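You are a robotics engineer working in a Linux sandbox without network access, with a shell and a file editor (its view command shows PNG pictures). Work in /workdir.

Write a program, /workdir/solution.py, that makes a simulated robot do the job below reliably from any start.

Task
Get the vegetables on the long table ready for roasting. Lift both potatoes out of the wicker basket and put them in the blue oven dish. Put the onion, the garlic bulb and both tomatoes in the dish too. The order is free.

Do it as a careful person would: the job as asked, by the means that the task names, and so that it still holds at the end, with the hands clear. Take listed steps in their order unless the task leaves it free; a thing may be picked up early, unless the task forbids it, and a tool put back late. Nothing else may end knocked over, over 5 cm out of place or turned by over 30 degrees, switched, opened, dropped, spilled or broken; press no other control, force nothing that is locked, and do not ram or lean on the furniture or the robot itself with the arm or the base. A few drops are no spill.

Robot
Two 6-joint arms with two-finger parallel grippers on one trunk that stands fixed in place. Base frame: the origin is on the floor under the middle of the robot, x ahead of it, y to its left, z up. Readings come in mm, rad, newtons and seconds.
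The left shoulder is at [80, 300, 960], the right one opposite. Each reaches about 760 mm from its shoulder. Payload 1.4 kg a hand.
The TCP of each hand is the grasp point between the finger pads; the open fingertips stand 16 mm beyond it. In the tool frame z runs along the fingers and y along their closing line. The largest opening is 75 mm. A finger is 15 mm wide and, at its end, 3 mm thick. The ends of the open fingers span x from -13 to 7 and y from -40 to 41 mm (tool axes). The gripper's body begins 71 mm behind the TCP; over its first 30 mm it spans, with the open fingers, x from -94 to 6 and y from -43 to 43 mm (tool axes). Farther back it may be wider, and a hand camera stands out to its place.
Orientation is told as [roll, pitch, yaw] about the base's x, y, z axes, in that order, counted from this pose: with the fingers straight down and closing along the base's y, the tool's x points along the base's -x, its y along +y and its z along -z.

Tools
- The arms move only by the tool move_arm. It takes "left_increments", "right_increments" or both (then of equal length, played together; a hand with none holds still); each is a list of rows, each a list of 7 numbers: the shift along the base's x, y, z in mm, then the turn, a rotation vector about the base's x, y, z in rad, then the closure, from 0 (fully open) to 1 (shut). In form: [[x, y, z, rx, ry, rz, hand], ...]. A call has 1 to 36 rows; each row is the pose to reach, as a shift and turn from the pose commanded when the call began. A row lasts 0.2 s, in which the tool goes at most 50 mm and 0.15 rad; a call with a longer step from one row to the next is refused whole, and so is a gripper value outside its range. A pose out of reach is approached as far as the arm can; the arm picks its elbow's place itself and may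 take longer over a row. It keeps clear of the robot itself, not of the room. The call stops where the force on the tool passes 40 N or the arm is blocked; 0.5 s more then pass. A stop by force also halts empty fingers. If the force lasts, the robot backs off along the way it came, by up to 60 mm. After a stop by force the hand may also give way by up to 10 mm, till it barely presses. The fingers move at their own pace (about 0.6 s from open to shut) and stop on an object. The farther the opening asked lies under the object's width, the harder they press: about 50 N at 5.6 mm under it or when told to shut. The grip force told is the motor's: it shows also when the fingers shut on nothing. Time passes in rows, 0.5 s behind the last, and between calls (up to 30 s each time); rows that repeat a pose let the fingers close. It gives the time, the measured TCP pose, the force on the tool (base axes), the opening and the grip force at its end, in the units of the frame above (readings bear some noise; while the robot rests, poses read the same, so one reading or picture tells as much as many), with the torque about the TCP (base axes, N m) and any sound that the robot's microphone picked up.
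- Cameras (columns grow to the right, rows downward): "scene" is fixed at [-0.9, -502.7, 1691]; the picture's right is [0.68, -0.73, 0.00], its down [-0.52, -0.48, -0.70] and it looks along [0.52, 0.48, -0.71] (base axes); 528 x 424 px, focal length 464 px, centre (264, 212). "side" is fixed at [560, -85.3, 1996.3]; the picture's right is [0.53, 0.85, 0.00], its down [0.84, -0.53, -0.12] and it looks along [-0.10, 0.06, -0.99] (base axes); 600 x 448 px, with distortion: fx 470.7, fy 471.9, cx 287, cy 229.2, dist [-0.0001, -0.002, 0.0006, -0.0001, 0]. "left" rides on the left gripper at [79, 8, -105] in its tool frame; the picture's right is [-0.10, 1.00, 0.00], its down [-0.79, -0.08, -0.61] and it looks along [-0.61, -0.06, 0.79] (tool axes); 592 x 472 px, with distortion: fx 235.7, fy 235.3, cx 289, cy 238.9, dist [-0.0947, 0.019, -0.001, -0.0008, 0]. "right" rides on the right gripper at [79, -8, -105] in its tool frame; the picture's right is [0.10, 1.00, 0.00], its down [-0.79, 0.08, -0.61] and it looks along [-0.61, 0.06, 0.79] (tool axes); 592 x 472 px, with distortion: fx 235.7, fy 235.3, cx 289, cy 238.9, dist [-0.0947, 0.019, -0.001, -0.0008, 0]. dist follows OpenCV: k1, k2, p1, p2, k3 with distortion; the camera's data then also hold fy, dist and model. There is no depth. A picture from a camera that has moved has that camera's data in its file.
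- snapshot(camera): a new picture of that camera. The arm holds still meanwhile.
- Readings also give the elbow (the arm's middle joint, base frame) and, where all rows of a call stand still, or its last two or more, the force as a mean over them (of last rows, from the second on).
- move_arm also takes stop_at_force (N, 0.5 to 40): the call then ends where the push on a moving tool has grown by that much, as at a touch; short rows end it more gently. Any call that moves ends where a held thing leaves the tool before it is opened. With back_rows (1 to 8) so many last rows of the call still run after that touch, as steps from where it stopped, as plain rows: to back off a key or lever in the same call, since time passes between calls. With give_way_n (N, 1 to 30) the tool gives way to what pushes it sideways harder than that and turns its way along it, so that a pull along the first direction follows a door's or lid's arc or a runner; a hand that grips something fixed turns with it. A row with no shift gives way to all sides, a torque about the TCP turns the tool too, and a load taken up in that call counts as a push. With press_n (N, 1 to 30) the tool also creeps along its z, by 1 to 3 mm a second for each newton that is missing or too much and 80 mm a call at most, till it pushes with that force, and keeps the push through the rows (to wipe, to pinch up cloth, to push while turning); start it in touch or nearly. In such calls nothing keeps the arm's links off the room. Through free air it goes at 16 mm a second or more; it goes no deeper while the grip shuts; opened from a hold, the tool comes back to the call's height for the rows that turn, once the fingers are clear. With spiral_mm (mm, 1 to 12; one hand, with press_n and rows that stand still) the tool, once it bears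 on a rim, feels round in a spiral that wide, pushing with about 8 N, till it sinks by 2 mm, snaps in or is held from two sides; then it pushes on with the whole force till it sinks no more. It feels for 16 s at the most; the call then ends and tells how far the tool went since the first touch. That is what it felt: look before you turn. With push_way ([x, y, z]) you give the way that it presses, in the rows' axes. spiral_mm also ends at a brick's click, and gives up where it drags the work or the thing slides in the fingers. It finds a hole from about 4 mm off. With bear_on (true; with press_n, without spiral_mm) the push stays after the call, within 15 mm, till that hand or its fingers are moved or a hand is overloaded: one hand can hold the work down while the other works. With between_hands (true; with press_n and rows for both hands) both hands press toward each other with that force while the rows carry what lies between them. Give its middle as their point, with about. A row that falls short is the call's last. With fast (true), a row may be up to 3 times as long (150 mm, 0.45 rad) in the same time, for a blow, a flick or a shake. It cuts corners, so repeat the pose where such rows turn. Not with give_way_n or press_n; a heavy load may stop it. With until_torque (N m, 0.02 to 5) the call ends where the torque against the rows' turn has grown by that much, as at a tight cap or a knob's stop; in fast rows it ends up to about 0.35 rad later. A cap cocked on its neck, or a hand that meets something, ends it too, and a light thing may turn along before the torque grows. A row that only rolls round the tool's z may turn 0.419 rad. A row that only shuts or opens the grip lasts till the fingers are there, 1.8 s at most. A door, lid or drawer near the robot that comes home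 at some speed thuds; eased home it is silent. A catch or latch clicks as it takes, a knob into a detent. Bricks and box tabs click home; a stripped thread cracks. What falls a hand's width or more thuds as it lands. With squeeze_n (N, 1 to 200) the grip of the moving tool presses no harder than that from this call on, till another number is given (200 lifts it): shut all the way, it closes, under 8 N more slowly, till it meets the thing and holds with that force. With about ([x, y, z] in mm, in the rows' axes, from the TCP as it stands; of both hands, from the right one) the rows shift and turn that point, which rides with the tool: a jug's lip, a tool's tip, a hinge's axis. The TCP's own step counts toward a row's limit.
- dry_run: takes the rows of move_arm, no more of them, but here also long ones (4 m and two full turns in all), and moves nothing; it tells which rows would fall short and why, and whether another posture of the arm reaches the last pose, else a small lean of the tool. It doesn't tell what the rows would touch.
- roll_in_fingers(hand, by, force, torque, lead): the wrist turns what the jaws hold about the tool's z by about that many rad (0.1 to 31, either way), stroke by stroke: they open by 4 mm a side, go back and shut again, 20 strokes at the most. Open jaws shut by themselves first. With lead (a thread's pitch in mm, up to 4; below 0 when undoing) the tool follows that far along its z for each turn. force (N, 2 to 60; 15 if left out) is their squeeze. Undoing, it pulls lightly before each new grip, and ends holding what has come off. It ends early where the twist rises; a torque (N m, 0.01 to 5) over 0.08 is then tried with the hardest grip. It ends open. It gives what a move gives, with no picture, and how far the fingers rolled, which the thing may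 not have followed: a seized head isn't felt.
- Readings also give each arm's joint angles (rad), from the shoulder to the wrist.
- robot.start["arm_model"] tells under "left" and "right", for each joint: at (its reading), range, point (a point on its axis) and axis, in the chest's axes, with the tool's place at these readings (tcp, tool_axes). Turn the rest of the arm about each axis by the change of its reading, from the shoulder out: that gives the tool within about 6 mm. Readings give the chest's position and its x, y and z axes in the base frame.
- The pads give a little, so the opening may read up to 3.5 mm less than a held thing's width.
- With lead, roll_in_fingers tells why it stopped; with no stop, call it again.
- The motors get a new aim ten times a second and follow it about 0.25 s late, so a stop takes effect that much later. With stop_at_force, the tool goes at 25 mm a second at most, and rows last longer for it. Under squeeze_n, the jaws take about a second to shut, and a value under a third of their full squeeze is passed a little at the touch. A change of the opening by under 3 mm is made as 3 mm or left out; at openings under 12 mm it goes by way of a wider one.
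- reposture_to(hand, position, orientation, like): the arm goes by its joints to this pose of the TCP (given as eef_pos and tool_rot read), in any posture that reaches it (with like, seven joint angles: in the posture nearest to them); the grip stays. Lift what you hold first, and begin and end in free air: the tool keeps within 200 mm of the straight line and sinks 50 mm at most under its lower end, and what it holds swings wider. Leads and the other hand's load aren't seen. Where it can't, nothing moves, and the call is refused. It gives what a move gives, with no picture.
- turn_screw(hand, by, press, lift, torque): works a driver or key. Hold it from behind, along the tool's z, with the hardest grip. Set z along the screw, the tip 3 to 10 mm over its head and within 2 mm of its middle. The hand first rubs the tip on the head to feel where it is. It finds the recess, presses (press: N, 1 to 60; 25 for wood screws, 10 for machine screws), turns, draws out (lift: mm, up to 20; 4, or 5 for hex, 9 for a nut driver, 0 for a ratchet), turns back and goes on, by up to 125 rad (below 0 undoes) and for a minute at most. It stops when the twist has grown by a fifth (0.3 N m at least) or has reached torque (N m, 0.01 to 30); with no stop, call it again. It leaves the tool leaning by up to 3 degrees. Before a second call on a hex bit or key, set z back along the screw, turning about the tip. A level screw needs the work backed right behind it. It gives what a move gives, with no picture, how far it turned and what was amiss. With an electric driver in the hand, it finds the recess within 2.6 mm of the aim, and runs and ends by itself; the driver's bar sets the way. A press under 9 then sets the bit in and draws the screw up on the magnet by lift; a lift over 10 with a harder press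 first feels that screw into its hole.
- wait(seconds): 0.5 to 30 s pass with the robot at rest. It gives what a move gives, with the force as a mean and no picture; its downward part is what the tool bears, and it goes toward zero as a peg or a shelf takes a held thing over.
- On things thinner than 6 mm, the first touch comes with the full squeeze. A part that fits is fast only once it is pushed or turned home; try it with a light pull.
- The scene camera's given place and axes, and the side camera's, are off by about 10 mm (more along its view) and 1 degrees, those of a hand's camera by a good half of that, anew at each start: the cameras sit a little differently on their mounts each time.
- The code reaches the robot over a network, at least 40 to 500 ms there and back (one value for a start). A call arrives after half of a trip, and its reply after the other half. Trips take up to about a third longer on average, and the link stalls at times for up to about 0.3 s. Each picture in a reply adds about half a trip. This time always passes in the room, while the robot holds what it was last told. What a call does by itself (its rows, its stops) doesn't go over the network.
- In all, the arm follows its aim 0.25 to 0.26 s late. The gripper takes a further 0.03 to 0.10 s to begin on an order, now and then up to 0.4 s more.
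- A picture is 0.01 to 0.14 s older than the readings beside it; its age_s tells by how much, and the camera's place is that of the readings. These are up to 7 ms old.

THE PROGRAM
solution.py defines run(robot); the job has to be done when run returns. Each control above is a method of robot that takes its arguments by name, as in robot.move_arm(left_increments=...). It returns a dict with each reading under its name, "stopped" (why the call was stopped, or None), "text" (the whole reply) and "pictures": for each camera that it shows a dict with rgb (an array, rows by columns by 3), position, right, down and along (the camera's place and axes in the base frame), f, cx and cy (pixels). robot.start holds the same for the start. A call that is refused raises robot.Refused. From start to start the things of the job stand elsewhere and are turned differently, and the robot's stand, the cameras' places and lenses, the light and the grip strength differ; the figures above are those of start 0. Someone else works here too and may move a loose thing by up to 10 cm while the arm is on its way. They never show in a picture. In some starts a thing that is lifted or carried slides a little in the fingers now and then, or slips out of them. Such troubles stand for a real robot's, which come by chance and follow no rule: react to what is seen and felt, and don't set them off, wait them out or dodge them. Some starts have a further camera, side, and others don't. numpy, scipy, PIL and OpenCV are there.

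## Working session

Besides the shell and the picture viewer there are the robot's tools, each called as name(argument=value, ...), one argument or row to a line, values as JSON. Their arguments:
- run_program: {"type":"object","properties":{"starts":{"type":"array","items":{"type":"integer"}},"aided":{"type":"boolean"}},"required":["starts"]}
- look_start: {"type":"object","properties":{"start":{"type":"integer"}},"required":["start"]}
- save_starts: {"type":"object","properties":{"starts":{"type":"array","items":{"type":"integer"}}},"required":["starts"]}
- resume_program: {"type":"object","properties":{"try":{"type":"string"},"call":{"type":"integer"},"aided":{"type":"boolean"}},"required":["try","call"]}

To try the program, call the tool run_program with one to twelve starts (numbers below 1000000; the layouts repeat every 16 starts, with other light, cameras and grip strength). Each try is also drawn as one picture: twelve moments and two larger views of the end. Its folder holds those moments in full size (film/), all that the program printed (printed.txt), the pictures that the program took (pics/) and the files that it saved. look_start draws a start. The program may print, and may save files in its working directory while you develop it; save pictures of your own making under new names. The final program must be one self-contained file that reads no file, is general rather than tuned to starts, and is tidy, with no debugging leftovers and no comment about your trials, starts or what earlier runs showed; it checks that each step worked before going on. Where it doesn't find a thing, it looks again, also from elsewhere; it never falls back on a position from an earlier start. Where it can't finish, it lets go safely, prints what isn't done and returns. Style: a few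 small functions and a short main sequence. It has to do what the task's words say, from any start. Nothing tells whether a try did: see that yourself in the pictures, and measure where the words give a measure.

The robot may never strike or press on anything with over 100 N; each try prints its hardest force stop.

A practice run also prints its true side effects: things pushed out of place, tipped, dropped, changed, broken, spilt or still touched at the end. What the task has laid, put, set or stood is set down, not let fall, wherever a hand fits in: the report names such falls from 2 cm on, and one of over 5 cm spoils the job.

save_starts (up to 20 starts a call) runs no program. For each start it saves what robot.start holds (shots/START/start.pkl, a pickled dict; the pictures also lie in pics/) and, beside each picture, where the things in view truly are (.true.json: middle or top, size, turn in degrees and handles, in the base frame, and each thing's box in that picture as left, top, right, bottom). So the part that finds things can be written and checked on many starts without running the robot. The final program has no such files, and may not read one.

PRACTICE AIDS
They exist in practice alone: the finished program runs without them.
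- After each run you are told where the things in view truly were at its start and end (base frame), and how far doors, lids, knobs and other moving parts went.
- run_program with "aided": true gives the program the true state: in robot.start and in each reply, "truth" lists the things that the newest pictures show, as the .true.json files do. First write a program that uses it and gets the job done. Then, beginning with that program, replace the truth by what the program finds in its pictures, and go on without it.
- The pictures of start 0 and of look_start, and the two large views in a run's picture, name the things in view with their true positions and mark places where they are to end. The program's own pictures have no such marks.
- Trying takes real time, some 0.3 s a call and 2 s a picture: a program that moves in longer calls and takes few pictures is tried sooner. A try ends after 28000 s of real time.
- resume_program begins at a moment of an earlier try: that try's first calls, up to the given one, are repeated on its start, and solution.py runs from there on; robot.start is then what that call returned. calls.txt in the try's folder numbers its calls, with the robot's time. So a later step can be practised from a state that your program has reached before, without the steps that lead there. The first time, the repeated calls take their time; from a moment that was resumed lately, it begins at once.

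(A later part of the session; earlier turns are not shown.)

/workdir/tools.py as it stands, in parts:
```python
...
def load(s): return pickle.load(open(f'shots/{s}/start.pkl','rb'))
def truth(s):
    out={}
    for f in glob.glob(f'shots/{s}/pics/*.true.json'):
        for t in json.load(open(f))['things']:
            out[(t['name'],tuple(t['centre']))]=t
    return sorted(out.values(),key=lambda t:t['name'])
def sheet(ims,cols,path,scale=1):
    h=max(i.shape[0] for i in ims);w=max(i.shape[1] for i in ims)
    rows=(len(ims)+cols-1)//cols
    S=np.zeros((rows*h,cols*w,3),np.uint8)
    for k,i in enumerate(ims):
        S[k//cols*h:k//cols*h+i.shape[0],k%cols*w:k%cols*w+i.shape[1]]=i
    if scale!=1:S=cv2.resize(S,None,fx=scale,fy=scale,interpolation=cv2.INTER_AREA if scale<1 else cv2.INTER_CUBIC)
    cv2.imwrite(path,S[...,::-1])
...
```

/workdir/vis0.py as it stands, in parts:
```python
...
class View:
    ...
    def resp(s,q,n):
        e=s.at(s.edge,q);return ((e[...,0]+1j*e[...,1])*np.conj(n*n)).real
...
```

View /workdir/v/a.png

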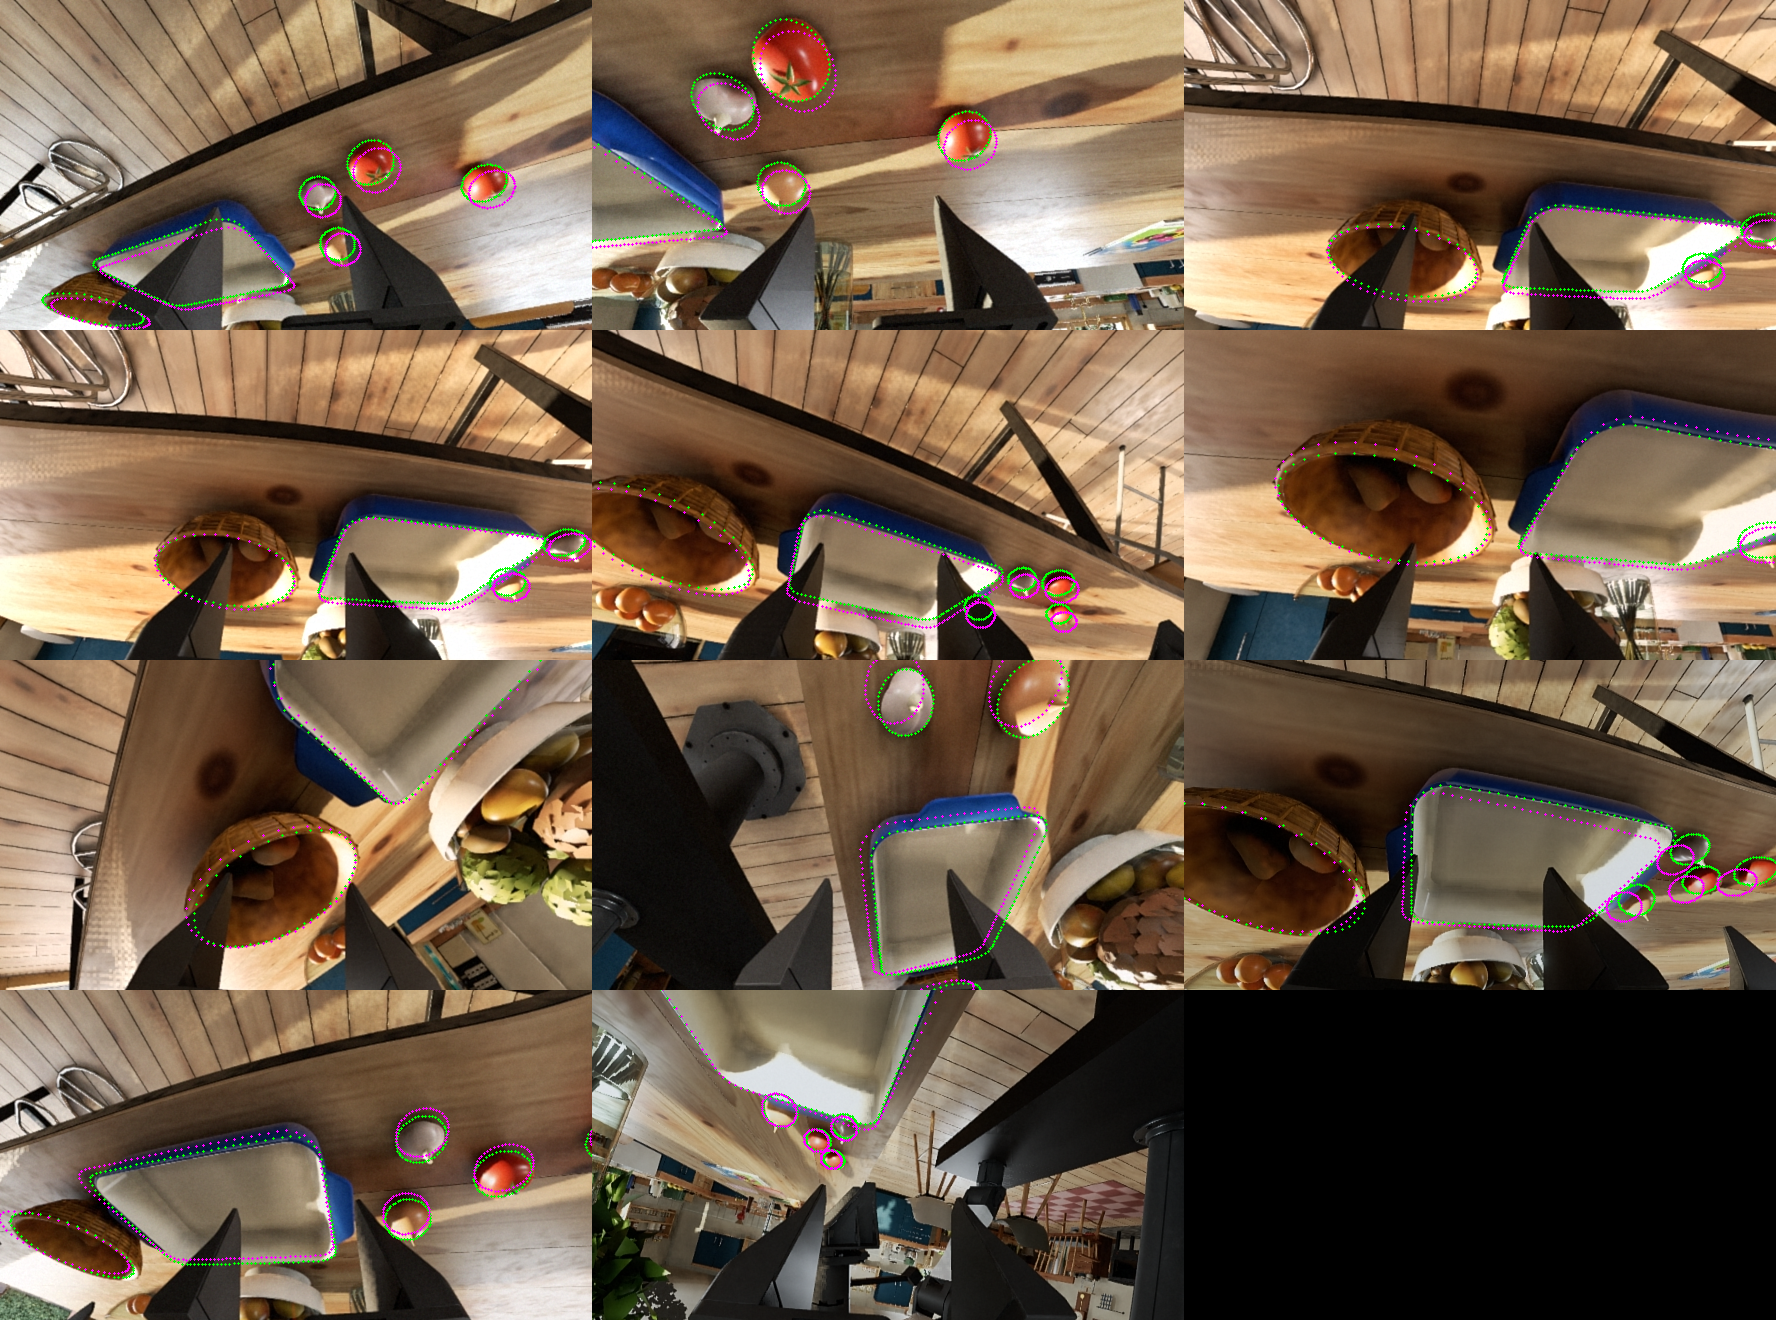

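```bash
cd /workdir; cat > plan0.py <<'E'
import itertools
from dataclasses import dataclass

import cv2
import numpy as np
from scipy.optimize import least_squares
from scipy.spatial.transform import Rotation

TABLE = 905.0
UP = np.array([0.0, 0.0, 1.0])
RADII = {"potato": (37.5, 25, 22), "onion": (30, 30, 27), "garlic": (24, 24, 20), "tomato": (27.5, 27.5, 23)}
# half sizes of the rim, its corner radius, its height, floor height, (depth, inset) of the inner wall, handles
VESSELS = {"dish": ((148.5, 107.5), 30, 60, 9, ((0, 45, 51), (0, 18, 26)), 27),
           "basket": ((101, 101), 101, 83, 4, ((0, 35, 62, 79), (2, 13, 28, 50)), 0)}
FINGERS_DOWN = np.diag([-1.0, 1.0, -1.0])
OPENING = 75.0
PAD = np.array([-4.0, 0.0, 1.0])
STANCES = np.array(list(itertools.product(range(5, 66, 3), range(-24, 25, 8), range(-75, 76, 15))), float)


def unit(v):
    return v / np.linalg.norm(v, axis=-1, keepdims=True)


def spin(vector):
    return Rotation.from_rotvec(vector).as_matrix()


@dataclass(eq=False)
class Thing:
    kind: str
    centre: np.ndarray
    yaw: float = 0.0
    score: float = 0.0

    def local(self, points):
        return (points - self.centre) @ spin(self.yaw * UP)

    def beyond_rim(self, points):
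        half, corner = VESSELS[self.kind][:2]
        q = abs(self.local(points)[..., :2]) - half + corner
        return np.linalg.norm(np.maximum(q, 0), axis=-1) + np.minimum(q.max(-1), 0) - corner

    def gap(self, points):
        local = self.local(points)
        if self.kind in RADII:
            return np.linalg.norm(local, axis=-1) * (1 - 1 / np.linalg.norm(local / RADII[self.kind], axis=-1))
        half, _, height, floor, wall, handle = VESSELS[self.kind]
        beyond, depth = self.beyond_rim(points), -local[..., 2]
        inside = np.minimum(-beyond - np.interp(depth, *wall), height - floor - depth)
        outside = beyond - 3 - handle * (abs(local[..., 1]) < 0.65 * half[1])
        return np.maximum(np.maximum(inside, outside), -depth - 3)


def hand_points(opening):
    points = [(x, side * (opening / 2 + y), 16 - d) for side in (-1, 1) for d in (0, 12, 26, 42, 60, 80)
              for x, y in ((7, 3 + 0.42 * d), (-13 - 0.4 * d, 3 + 0.35 * d))]
    points += [(7, side * opening / 2, 16 - d) for side in (-1, 1) for d in (0, 40, 80)]
    points += [(x, y, -105) for x in (10, 35, 60) for y in (0,)]
    points += [(x, y, z) for x, z in ((72, -112), (86, -98), (104, -113)) for y in (-18, 18)]
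    return np.array(points, float)


def crowding(points, margins, obstacles, table):
    gaps = [points[..., 2] - table + 3] + [thing.gap(points) for thing in obstacles]
    return sum(np.maximum(margins - gap, 0).max(-1) ** 2 for gap in gaps)


class Kin:
    def __init__(self, side):
        self.shoulder = np.array([60.0, 300.0 if side == "left" else -300.0, 960.0])

    def reaches(self, position, axes, spare=0.0):
        wrist = position + axes @ np.array([-44.0, 0.0, -166.3]) - self.shoulder
        radius = np.linalg.norm(wrist[..., :2], axis=-1)
        lean = np.arctan2((axes[..., :2, 2] * wrist[..., :2]).sum(-1) / radius, -axes[..., 2, 2])
        out, up = radius - 20 - 74 * np.sin(lean), wrist[..., 2] + 74 * np.cos(lean)
        span = np.hypot(out, up)
        forearm = np.arctan2(out, up) + np.arccos(np.clip((span**2 + 252**2 - 264**2) / (2 * 252 * span), -1, 1))
        return (span < 505 - spare) & (lean + forearm > 1.43 + spare / 200)

    def stances(self, point):
        heading = np.arctan2(*(point - self.shoulder)[1::-1])
        return spin(heading * UP) @ Rotation.from_euler("YXZ", STANCES * (-1, 1, 1), degrees=True).as_matrix() @ FINGERS_DOWN


def awkwardness(axes):
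    return 0.3 * STANCES[:, 0] + (STANCES[:, 1] / 8) ** 2 + (STANCES[:, 2] / 25) ** 2 + (axes[:, 2, 1] / 0.12) ** 2


def plan_grasp(arm, target, obstacles, opening):
    axes = arm.stances(target.centre)
    tcp = target.centre - axes @ PAD
    hand = hand_points(opening)
    cost = awkwardness(axes)
    if target.kind == "potato":
        cost += (axes[:, :, 1] @ spin(target.yaw * UP)[:, 0] / 0.05) ** 2
    table = target.centre[2] - RADII[target.kind][2] - 5 * (target.kind == "potato")
    for back in (0, 25, 55):
        points = (tcp - back * axes[:, :, 2])[:, None] + hand @ axes.transpose(0, 2, 1)
        cost += 0.5 * crowding(points, 4 + 0.07 * np.linalg.norm(hand, axis=1), obstacles, table)
        cost += 1e6 * ~arm.reaches(tcp - back * axes[:, :, 2], axes, 5)
    best = cost.argmin()
    return axes[best], cost[best], STANCES[best]


def plan_release(arm, shape, width, dish, contents):
    """shape: the held thing's half axes in the tool frame (columns)."""
    hand = hand_points(min(width + 12, OPENING))
    floor = dish.centre[2] - 51
    ring = np.array([(np.cos(a), np.sin(a), 0) for a in np.arange(12) * np.pi / 6])
    options = []
    for along, across in itertools.product(range(-105, 106, 15), range(-60, 61, 15)):
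        spot = dish.centre + spin(dish.yaw * UP) @ (along, across, -26)
        if min(t.gap(spot) for t in [dish] + contents) < 22:
            continue
        axes = arm.stances(spot)
        held = axes @ shape
        centre = spot * (1, 1, 0) + (floor + np.linalg.norm(held[:, 2], axis=1))[:, None] * UP
        tcp = centre - axes @ PAD
        cost = awkwardness(axes) + (1 - unit(held[:, :, 2])[:, 2]) * 150
        cost += 1e6 * ~arm.reaches(tcp, axes, 5)
        keep = np.argsort(cost)[:150]
        cost, axes, tcp, held, centre = cost[keep], axes[keep], tcp[keep], held[keep], centre[keep]
        cost += 0.5 * crowding(tcp[:, None] + hand @ axes.transpose(0, 2, 1), 4 + 0.07 * np.linalg.norm(hand, axis=1), [dish] + contents, floor)
        cost += crowding(centre[:, None] + ring @ held.transpose(0, 2, 1), 9, [dish] + contents, floor)
        pure = cost.min()
        end = np.sign(arm.shoulder[1]) * (spot - dish.centre)[1]
        cost += -0.5 * end - 0.5 * abs(across)
        b = cost.argmin()
        options.append((cost[b], tcp[b], axes[b], centre[b], STANCES[keep[b]], pure))
    return min(options, key=lambda o: o[0])
E
cat > t2.py <<'E'
from tools import *; from plan0 import *
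import time,sys
def things(T):
    out=[]
    for t in T:
        k=[k for k in list(RADII)+list(VESSELS) if k in t['name']]
        if not k: continue
        k=k[0];c=np.array(t['centre'])
        if k in VESSELS:c[2]=TABLE+VESSELS[k][2]
        out.append(Thing(k,c,np.radians(t['yaw'])))
    return out
if __name__=='__main__':
  for s in (0,5,1,2,7):
    W=things(truth(s));dish=[t for t in W if t.kind=='dish'][0];done=[]
    print(s,dish.centre)
    veg=[t for t in W if t.kind in RADII]
    veg.sort(key=lambda t:(t.kind!='potato',t.centre[0]))
    for t in veg:
        t0=time.time()
        arm=Kin('left' if t.centre[1]>0 else 'right');op=64 if t.kind=='potato' else min(75,2*RADII[t.kind][1]+20)
        obs=[o for o in W if o is not t]
        ax,c,st=plan_grasp(arm,t,obs,op)
        P=t.centre-ax@PAD+hand_points(op)@ax.T
        g=[min(o.gap(P[a:b]).min() for o in obs) for a,b in ((0,30),(30,99))]
        shape=ax.T@spin(t.yaw*UP)*RADII[t.kind];w=2*RADII[t.kind][1]
        c2,tcp,ax2,cen,st2,pure=plan_release(arm,shape,w,dish,done)
        P=tcp+hand_points(w+12)@ax2.T
        g2=[min(o.gap(P[a:b]).min() for o in done+[dish]) for a,b in ((0,30),(30,99))]
        print('  ',t.kind,t.centre,st,'%.0f'%c,np.round(g),'->',cen-dish.centre,st2,'%.0f'%pure,np.round(g2),'%.1fs'%(time.time()-t0))
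        t.centre=cen;h=ax2@shape;t.yaw=np.arctan2(h[1,0],h[0,0]);done.append(t)
E
python3 t2.py
```

```text
0 [590. -80. 965.]
   potato [ 608. -349.  933.] [ 29.   0. -15.] 159 [-4. 16.] -> [-45.    -90.    -28.302] [ 17.  -8. -30.] 16 [ 4. 43.] 0.7s
   potato [ 611. -412.  934.] [35. -8. 15.] 62 [-2.  6.] -> [-60.    -15.    -27.802] [20.  0.  0.] 26 [ 5. 47.] 0.7s
   tomato [505. 245. 928.] [11.  0.  0.] 3 [  9. 122.] -> [-60.     75.    -27.328] [29. 16. 30.] 37 [ 4. 40.] 0.6s
   garlic [530. 170. 925.] [17.  0.  0.] 6 [ 11. 113.] -> [  0.     75.    -29.975] [44. 16. 15.] 54 [2. 9.] 0.6s
   tomato [600. 396. 928.] [29.  0.  0.] 9 [142. 226.] -> [ 60.    105.    -27.123] [ 50. -16. -30.] 199 [-5. 10.] 0.5s
   onion [650. 170. 932.] [41.  0.  0.] 13 [10. 89.] -> [  0.    -45.    -23.486] [56.  8. 30.] 178 [-3.  5.] 0.4s
5 [590.  20. 965.]
   potato [ 608. -249.  933.] [ 29.   0. -15.] 148 [-4. 11.] -> [-45.    -75.    -28.948] [29.  0.  0.] 15 [ 4. 31.] 0.6s
   potato [ 611. -312.  934.] [ 35. -16.   0.] 59 [-1.  5.] -> [ 45.    -90.    -27.865] [44. 24. 30.] 55 [ 2. 10.] 0.6s
   tomato [519. 478. 928.] [17.  0.  0.] 5 [ 30. 126.] -> [-60.     75.    -27.986] [20.  0.  0.] 11 [ 5. 47.] 0.6s
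   garlic [530. 270. 925.] [14.  0.  0.] 5 [ 12. 103.] -> [  0.     75.    -30.584] [32.  0.  0.] 31 [2. 8.] 0.5s
   tomato [564. 384. 928.] [23.  0.  0.] 7 [ 64. 166.] -> [-60.     -0.    -27.854] [29. 16. 30.] 26 [ 3. 40.] 0.4s
   onion [650. 270. 932.] [ 38.  -8. -15.] 13 [16. 94.] -> [  0.    -15.    -23.837] [44. 24. 30.] 42 [ 5. 10.] 0.3s
1 [490. -30. 965.]
   potato [ 508. -299.  933.] [ 26.   0. -15.] 154 [-4. 10.] -> [-60.    -90.    -26.447] [5. 0. 0.] 14 [ 6. 61.] 0.7s
   potato [ 511. -362.  934.] [14. -8. 15.] 36 [ 0. 17.] -> [ 45.    -90.    -28.467] [ 20.  -8. -15.] 19 [ 3. 32.] 0.9s
   garlic [430. 220. 925.] [5. 0. 0.] 2 [  9. 103.] -> [-60.     90.    -30.998] [ 5.  0. 15.] 13 [ 3. 57.] 0.8s
   tomato [448. 416. 928.] [  5.   0. -15.] 2 [ 26. 128.] -> [ 60.    75.   -27.12] [29.  8. 15.] 28 [ 5. 16.] 0.8s
   tomato [485. 318. 928.] [8. 0. 0.] 2 [ 36. 138.] -> [-45.     30.    -27.946] [14.  0.  0.] 6 [ 6. 43.] 0.7s
   onion [550. 220. 932.] [20.  0.  0.] 6 [11. 71.] -> [  0.    90.   -23.97] [ 17.   0. -15.] 29 [ 4. 41.] 0.5s
2 [540. -30. 965.]
   potato [ 558. -299.  933.] [ 26.   0. -15.] 154 [-4. 10.] -> [-45.    -90.    -28.351] [ 14.  -8. -30.] 11 [ 5. 45.] 0.6s
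   potato [ 561. -362.  934.] [20. -8. 15.] 39 [ 0. 13.] -> [ 60.    -90.    -26.551] [ 32. -24. -30.] 36 [ 5. 12.] 0.5s
   tomato [414. 202. 928.] [5. 0. 0.] 2 [ 22. 106.] -> [-60.     75.    -27.818] [14.  8. 30.] 11 [ 6. 53.] 0.5s
   garlic [480. 220. 925.] [8. 0. 0.] 2 [ 10. 104.] -> [ 15.     75.    -30.443] [29.  0.  0.] 30 [ 2. 10.] 0.5s
   tomato [523. 434. 928.] [17.  0.  0.] 5 [139. 223.] -> [-45.     15.    -27.879] [26.  0.  0.] 21 [ 5. 25.] 0.4s
   onion [600. 220. 932.] [29.  0.  0.] 9 [11. 71.] -> [ 15.      0.    -23.836] [38. 16. 30.] 55 [4. 7.] 0.3s
7 [540. -80. 965.]
   potato [ 558. -349.  933.] [20.  8.  0.] 141 [-5. 18.] -> [-45.   -90.   -27.99] [ 8.  0. 15.] 9 [ 5. 54.] 0.6s
   potato [ 561. -412.  934.] [23. -8. 15.] 39 [-0. 13.] -> [ 45.    -90.    -28.303] [ 26. -16. -30.] 23 [ 4. 13.] 0.6s
   garlic [480. 170. 925.] [11.  0.  0.] 4 [  9. 109.] -> [-60.     90.    -30.852] [20.  8. 15.] 33 [ 1. 44.] 0.5s
   tomato [493. 331. 928.] [  8.   0. -15.] 3 [ 72. 152.] -> [ 30.     90.    -26.788] [ 35. -16. -30.] 49 [ 2. 15.] 0.6s
   onion [600. 170. 932.] [29.  0.  0.] 9 [15. 82.] -> [-45.     30.    -23.946] [32. -8.  0.] 17 [ 4. 16.] 0.6s
   tomato [600. 280. 928.] [26.  0.  0.] 8 [109. 168.] -> [ 15.     15.    -27.493] [41. 16. 30.] 75 [-0.  4.] 0.4s
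```

```bash
cd /workdir; cat > t3.py <<'E'
from tools import *; from vis0 import *
import itertools
def tool(d,side):
    return np.array(d[side+'_eef_pos']),Rot.from_euler('xyz',d[side+'_tool_rot']).as_matrix()@np.diag([-1.,1,-1])
ims=[]
for s in (0,2,4,7):
  for side in ('left','right'):
    d=load(s);pic=d['pictures'][side];v=View(pic);p,R=tool(d,side)
    print((v.origin-p)@R,pic['f'],pic['dist'])
    im=cv2.resize(pic['rgb'][180:330,110:470],None,fx=2.2,fy=2.2,interpolation=cv2.INTER_CUBIC);im=(255*(im/255.)**.6).astype(np.uint8)
    for sg in (-1,1):
        for dd in range(0,81,10):
            for P in ((7,sg*(40.5+.42*dd),16-dd),(-13-.6*dd,sg*37.5,16-dd),(7,sg*37.5,16-dd)):
                q=v.px(p+R@P);cv2.circle(im,(int((q.real-109.5)*2.2),int((q.imag-179.5)*2.2)),2,(0,255,0),-1)
    ims.append(im)
sheet(ims,2,'v/a.png')
E
python3 t3.py
```

```text
[  79.384    7.75  -104.563] 235.7 [-0.095  0.019 -0.001 -0.001  0.   ]
[  79.534   -7.656 -104.348] 235.7 [-0.095  0.019 -0.001 -0.001  0.   ]
[  79.087    8.122 -104.398] 235.7 [-0.095  0.019 -0.001 -0.001  0.   ]
[  79.893   -7.654 -104.789] 235.7 [-0.095  0.019 -0.001 -0.001  0.   ]
[  78.759    7.454 -104.288] 235.7 [-0.095  0.019 -0.001 -0.001  0.   ]
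[  78.867   -7.418 -104.511] 235.7 [-0.095  0.019 -0.001 -0.001  0.   ]
[  80.025    7.734 -104.36 ] 235.7 [-0.095  0.019 -0.001 -0.001  0.   ]
[  79.294   -8.158 -104.466] 235.7 [-0.095  0.019 -0.001 -0.001  0.   ]
```

View /workdir/v/a.png

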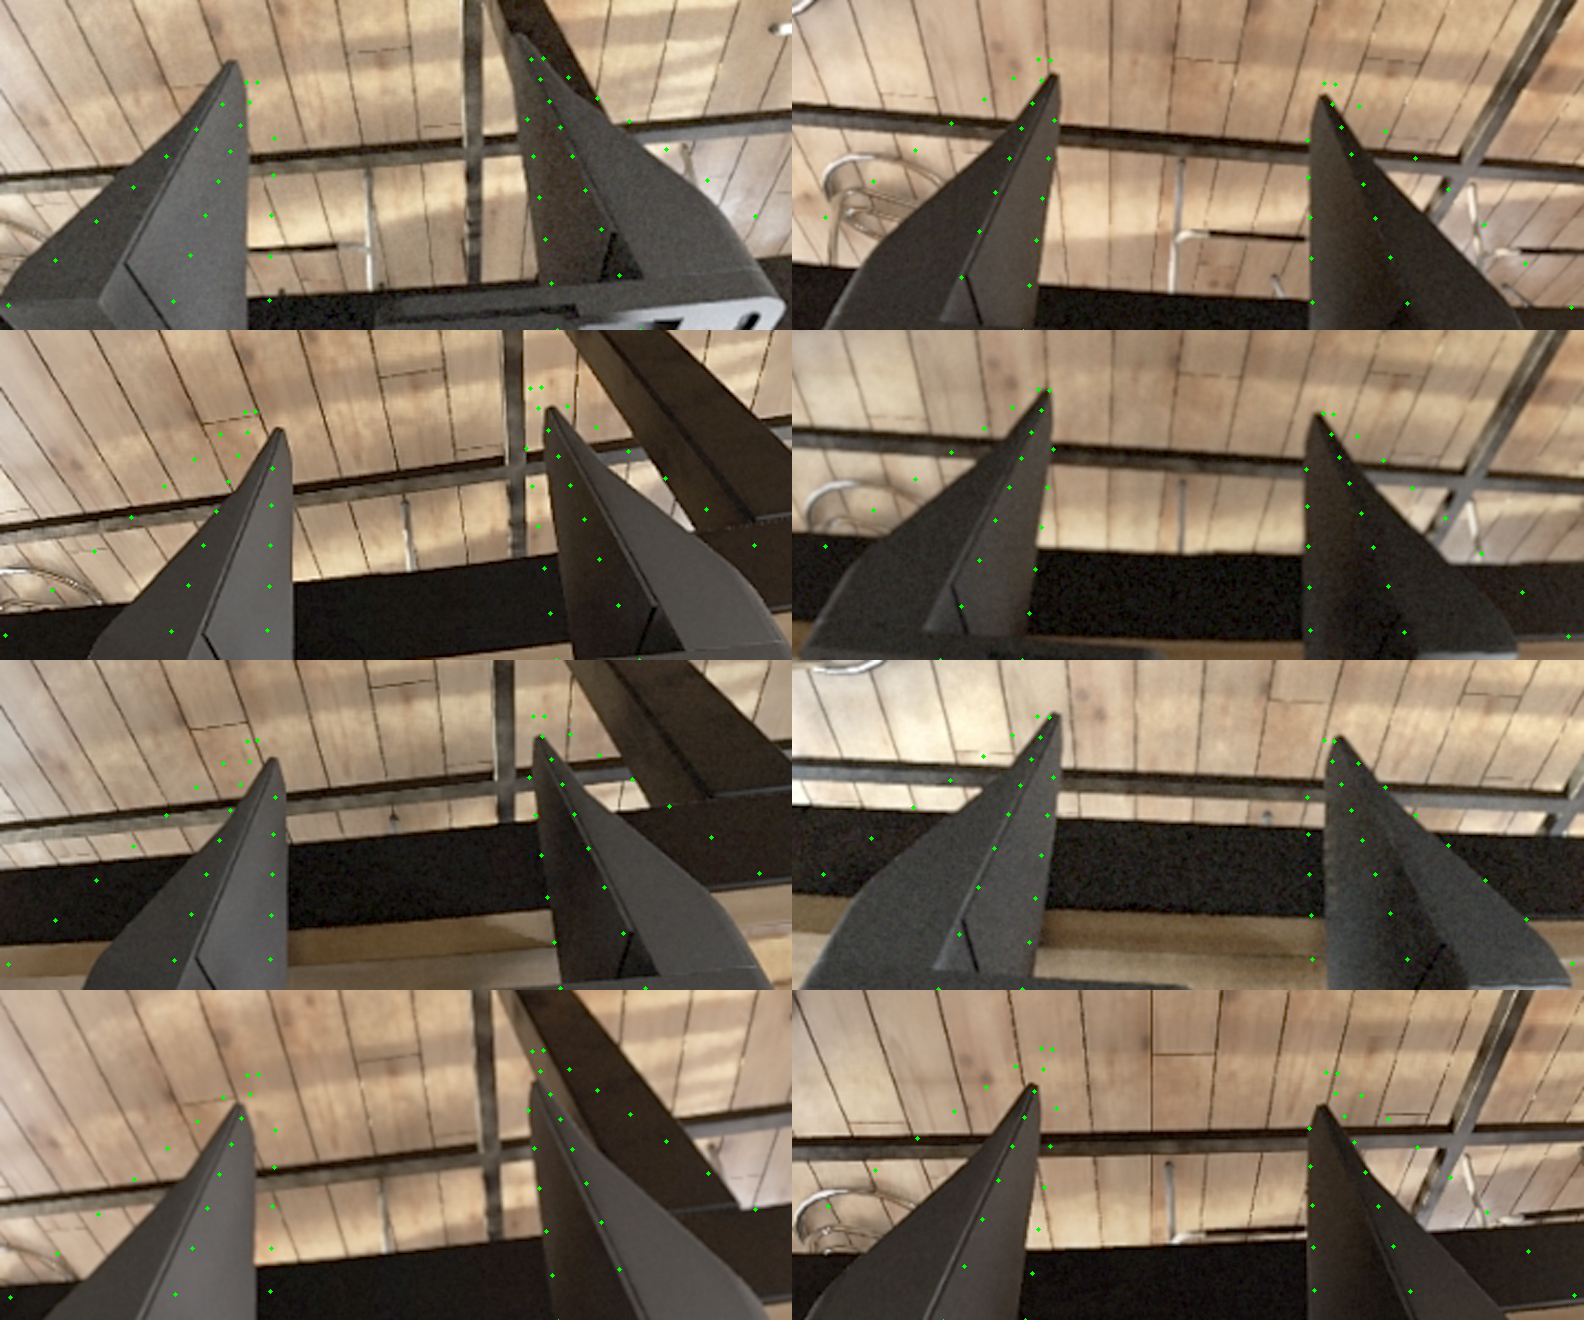

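save_starts(
  starts=[20,21,22,23,24,25,26,27,28,29,30,31,32,33,34,35,36,37,38,39],
)

```text
shots/20: start.pkl, pics/000_scene.true.json, pics/000_right.true.json, pics/000_left.true.json, pics/000_side.true.json
shots/21: start.pkl, pics/000_scene.true.json, pics/000_right.true.json, pics/000_left.true.json, pics/000_side.true.json
shots/22: start.pkl, pics/000_scene.true.json, pics/000_right.true.json, pics/000_left.true.json, pics/000_side.true.json
shots/23: start.pkl, pics/000_scene.true.json, pics/000_right.true.json, pics/000_left.true.json, pics/000_side.true.json
shots/24: start.pkl, pics/000_scene.true.json, pics/000_right.true.json, pics/000_left.true.json, pics/000_side.true.json
shots/25: start.pkl, pics/000_scene.true.json, pics/000_right.true.json, pics/000_left.true.json, pics/000_side.true.json
shots/26: start.pkl, pics/000_scene.true.json, pics/000_right.true.json, pics/000_left.true.json, pics/000_side.true.json
shots/27: start.pkl, pics/000_scene.true.json, pics/000_right.true.json, pics/000_left.true.json, pics/000_side.true.json
shots/28: start.pkl, pics/000_scene.true.json, pics/000_right.true.json, pics/000_left.true.json, pics/000_side.true.json
shots/29: start.pkl, pics/000_scene.true.json, pics/000_right.true.json, pics/000_left.true.json, pics/000_side.true.json
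shots/30: start.pkl, pics/000_scene.true.json, pics/000_right.true.json, pics/000_left.true.json, pics/000_side.true.json
shots/31: start.pkl, pics/000_scene.true.json, pics/000_right.true.json, pics/000_left.true.json, pics/000_side.true.json
shots/32: start.pkl, pics/000_scene.true.json, pics/000_right.true.json, pics/000_left.true.json, pics/000_side.true.json
shots/33: start.pkl, pics/000_scene.true.json, pics/000_right.true.json, pics/000_left.true.json, pics/000_side.true.json
shots/34: start.pkl, pics/000_scene.true.json, pics/000_right.true.json, pics/000_left.true.json, pics/000_side.true.json
shots/35: start.pkl, pics/000_scene.true.json, pics/000_right.true.json, pics/000_left.true.json, pics/000_side.true.json
shots/36: start.pkl, pics/000_scene.true.json, pics/000_right.true.json, pics/000_left.true.json, pics/000_side.true.json
shots/37: start.pkl, pics/000_scene.true.json, pics/000_right.true.json, pics/000_left.true.json, pics/000_side.true.json
shots/38: start.pkl, pics/000_scene.true.json, pics/000_right.true.json, pics/000_left.true.json, pics/000_side.true.json
shots/39: start.pkl, pics/000_scene.true.json, pics/000_right.true.json, pics/000_left.true.json, pics/000_side.true.json
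```

save_starts(
  starts=[40,41,42,43,44,45,46,47,48,49,50,51,52,53,54,55,56,57,58,59],
)

```text
shots/40: start.pkl, pics/000_scene.true.json, pics/000_right.true.json, pics/000_left.true.json, pics/000_side.true.json
shots/41: start.pkl, pics/000_scene.true.json, pics/000_right.true.json, pics/000_left.true.json, pics/000_side.true.json
shots/42: start.pkl, pics/000_scene.true.json, pics/000_right.true.json, pics/000_left.true.json, pics/000_side.true.json
shots/43: start.pkl, pics/000_scene.true.json, pics/000_right.true.json, pics/000_left.true.json, pics/000_side.true.json
shots/44: start.pkl, pics/000_scene.true.json, pics/000_right.true.json, pics/000_left.true.json, pics/000_side.true.json
shots/45: start.pkl, pics/000_scene.true.json, pics/000_right.true.json, pics/000_left.true.json, pics/000_side.true.json
shots/46: start.pkl, pics/000_scene.true.json, pics/000_right.true.json, pics/000_left.true.json, pics/000_side.true.json
shots/47: start.pkl, pics/000_scene.true.json, pics/000_right.true.json, pics/000_left.true.json, pics/000_side.true.json
shots/48: start.pkl, pics/000_scene.true.json, pics/000_right.true.json, pics/000_left.true.json, pics/000_side.true.json
shots/49: start.pkl, pics/000_scene.true.json, pics/000_right.true.json, pics/000_left.true.json, pics/000_side.true.json
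shots/50: start.pkl, pics/000_scene.true.json, pics/000_right.true.json, pics/000_left.true.json, pics/000_side.true.json
shots/51: start.pkl, pics/000_scene.true.json, pics/000_right.true.json, pics/000_left.true.json, pics/000_side.true.json
shots/52: start.pkl, pics/000_scene.true.json, pics/000_right.true.json, pics/000_left.true.json, pics/000_side.true.json
shots/53: start.pkl, pics/000_scene.true.json, pics/000_right.true.json, pics/000_left.true.json, pics/000_side.true.json
shots/54: start.pkl, pics/000_scene.true.json, pics/000_right.true.json, pics/000_left.true.json, pics/000_side.true.json
shots/55: start.pkl, pics/000_scene.true.json, pics/000_right.true.json, pics/000_left.true.json, pics/000_side.true.json
shots/56: start.pkl, pics/000_scene.true.json, pics/000_right.true.json, pics/000_left.true.json, pics/000_side.true.json
shots/57: start.pkl, pics/000_scene.true.json, pics/000_right.true.json, pics/000_left.true.json, pics/000_side.true.json
shots/58: start.pkl, pics/000_scene.true.json, pics/000_right.true.json, pics/000_left.true.json, pics/000_side.true.json
shots/59: start.pkl, pics/000_scene.true.json, pics/000_right.true.json, pics/000_left.true.json, pics/000_side.true.json
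```

```bash
cd /workdir; cat > t4.py <<'E'
from tools import *; from vis0 import *
import itertools
def tool(d,side):
    return np.array(d[side+'_eef_pos']),Rot.from_euler('xyz',d[side+'_tool_rot']).as_matrix()@np.diag([-1.,1,-1])
def fingers(m):
    t0,t1,t2,x0,x2,xt=m
    out=[]
    for sg in (-1,1):
        k=np.array([(6,37.5+t2,-34),(6,37.5+t1,0),(6,37.5+t0,16),(xt,37.5,16),(x0,37.5,16),(x2,37.5,-34)])*(1,sg,1)
        for a,b,n in ((0,1,12),(1,2,8),(2,3,1),(3,4,3),(4,5,16)):
            u=(np.arange(n)+.5)[:,None]/n
            out.append(np.stack([k[a]+(k[b]-k[a])*u,k[a]+(k[b]-k[a])*(u+.01)]))
    return np.concatenate(out,1)
data=[]
for s in range(40):
  d=load(s)
  for side in ('left','right'): data.append((View(d['pictures'][side]),*tool(d,side)))
m=np.array([3,6,21,-6,-43,6.])
G=np.array(list(itertools.product(np.arange(-14,15,1.5),repeat=3)))
def proj(v,p,R,F,sh):
    q=v.px(p+(F[:,None]+sh[None,:,None])@R.T);t=q[1]-q[0];return q[0],1j*t/abs(t)
S=[None]*len(data)
for it in range(4):
    F=fingers(m);obs=[];sc=[]
    for i,(v,p,R) in enumerate(data):
        if it==0:
            q,n=proj(v,p,R,F,G);S[i]=G[v.resp(q,n).mean(1).argmax()]
        for w in (4,2.5):
            q,n=proj(v,p,R,F,S[i][None]);q,n=q[0],n[0];o=np.arange(-w,w+.1,.25)
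            r=v.resp(q[:,None]+n[:,None]*o,n[:,None])*np.exp(-.5*(o/w/2)**2);t=q+n*o[r.argmax(1)];wt=np.clip(r.max(1)-.2,0,1)
            S[i]=least_squares(lambda x:wt*((proj(v,p,R,F,x[None])[0][0]-t)*np.conj(n)).real,S[i],loss='cauchy').x
        obs.append((t,n,wt));sc.append(r.max(1).mean())
    def res(x):
        F=fingers(x[:6]);return np.concatenate([wt*((proj(v,p,R,F,x[6+3*i:9+3*i][None])[0][0]-t)*np.conj(n)).real for i,((v,p,R),(t,n,wt)) in enumerate(zip(data,obs))]+[(x[:6]-m)*.5])
    x=least_squares(res,np.r_[m,np.ravel(S)],loss='cauchy',max_nfev=4).x;m=x[:6];S=list(x[6:].reshape(-1,3))
    A_=np.array(S);print(m,np.mean(sc),np.min(sc),A_[::2].mean(0),A_[1::2].mean(0),A_.std(0),abs(A_).max(0))
ims=[]
for i in np.argsort(sc)[[0,1,2,3,40,41,60,70]]:
    v,p,R=data[i];im=cv2.resize(v.pic['rgb'][180:300,130:450],None,fx=2.2,fy=2.2,interpolation=cv2.INTER_CUBIC);im=(255*(im/255.)**.6).astype(np.uint8)
    for q in proj(v,p,R,fingers(m),S[i][None])[0][0]:cv2.circle(im,(int((q.real-129.5)*2.2),int((q.imag-179.5)*2.2)),1,(0,255,0),-1)
    ims.append(im)
sheet(ims,2,'v/a.png')
E
time python3 t4.py; python3 -c "
from tools import *
print([s for s in range(60) if 'side' not in load(s)['pictures']])"
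```

```text
[  4.193   6.343  20.174  -6.101 -43.008   6.08 ] 0.8889254393433725 0.5966137013413587 [-2.222  0.164 -2.859] [-1.964  0.327 -2.723] [5.739 3.709 6.396] [14.31  13.906 16.12 ]
[  4.42    6.559  19.491  -5.997 -42.354  18.158] 0.9015127268842658 0.6715649192928713 [-2.349  0.103 -2.203] [-2.293  0.443 -2.202] [5.677 3.719 6.427] [14.518 13.758 15.527]
[  4.459   6.655  19.534  -6.026 -42.285  18.141] 0.891504559732959 0.6971462352760137 [-2.405  0.101 -2.24 ] [-2.366  0.437 -2.302] [5.687 3.718 6.471] [14.901 13.707 15.972]
[  4.477   6.654  19.549  -6.077 -42.298  18.069] 0.8911339414459511 0.6953535729712333 [-2.411  0.099 -2.252] [-2.361  0.439 -2.351] [5.687 3.718 6.467] [14.905 13.699 15.852]
[]
real	0m40.478s
user	0m40.744s
sys	0m2.833s
```

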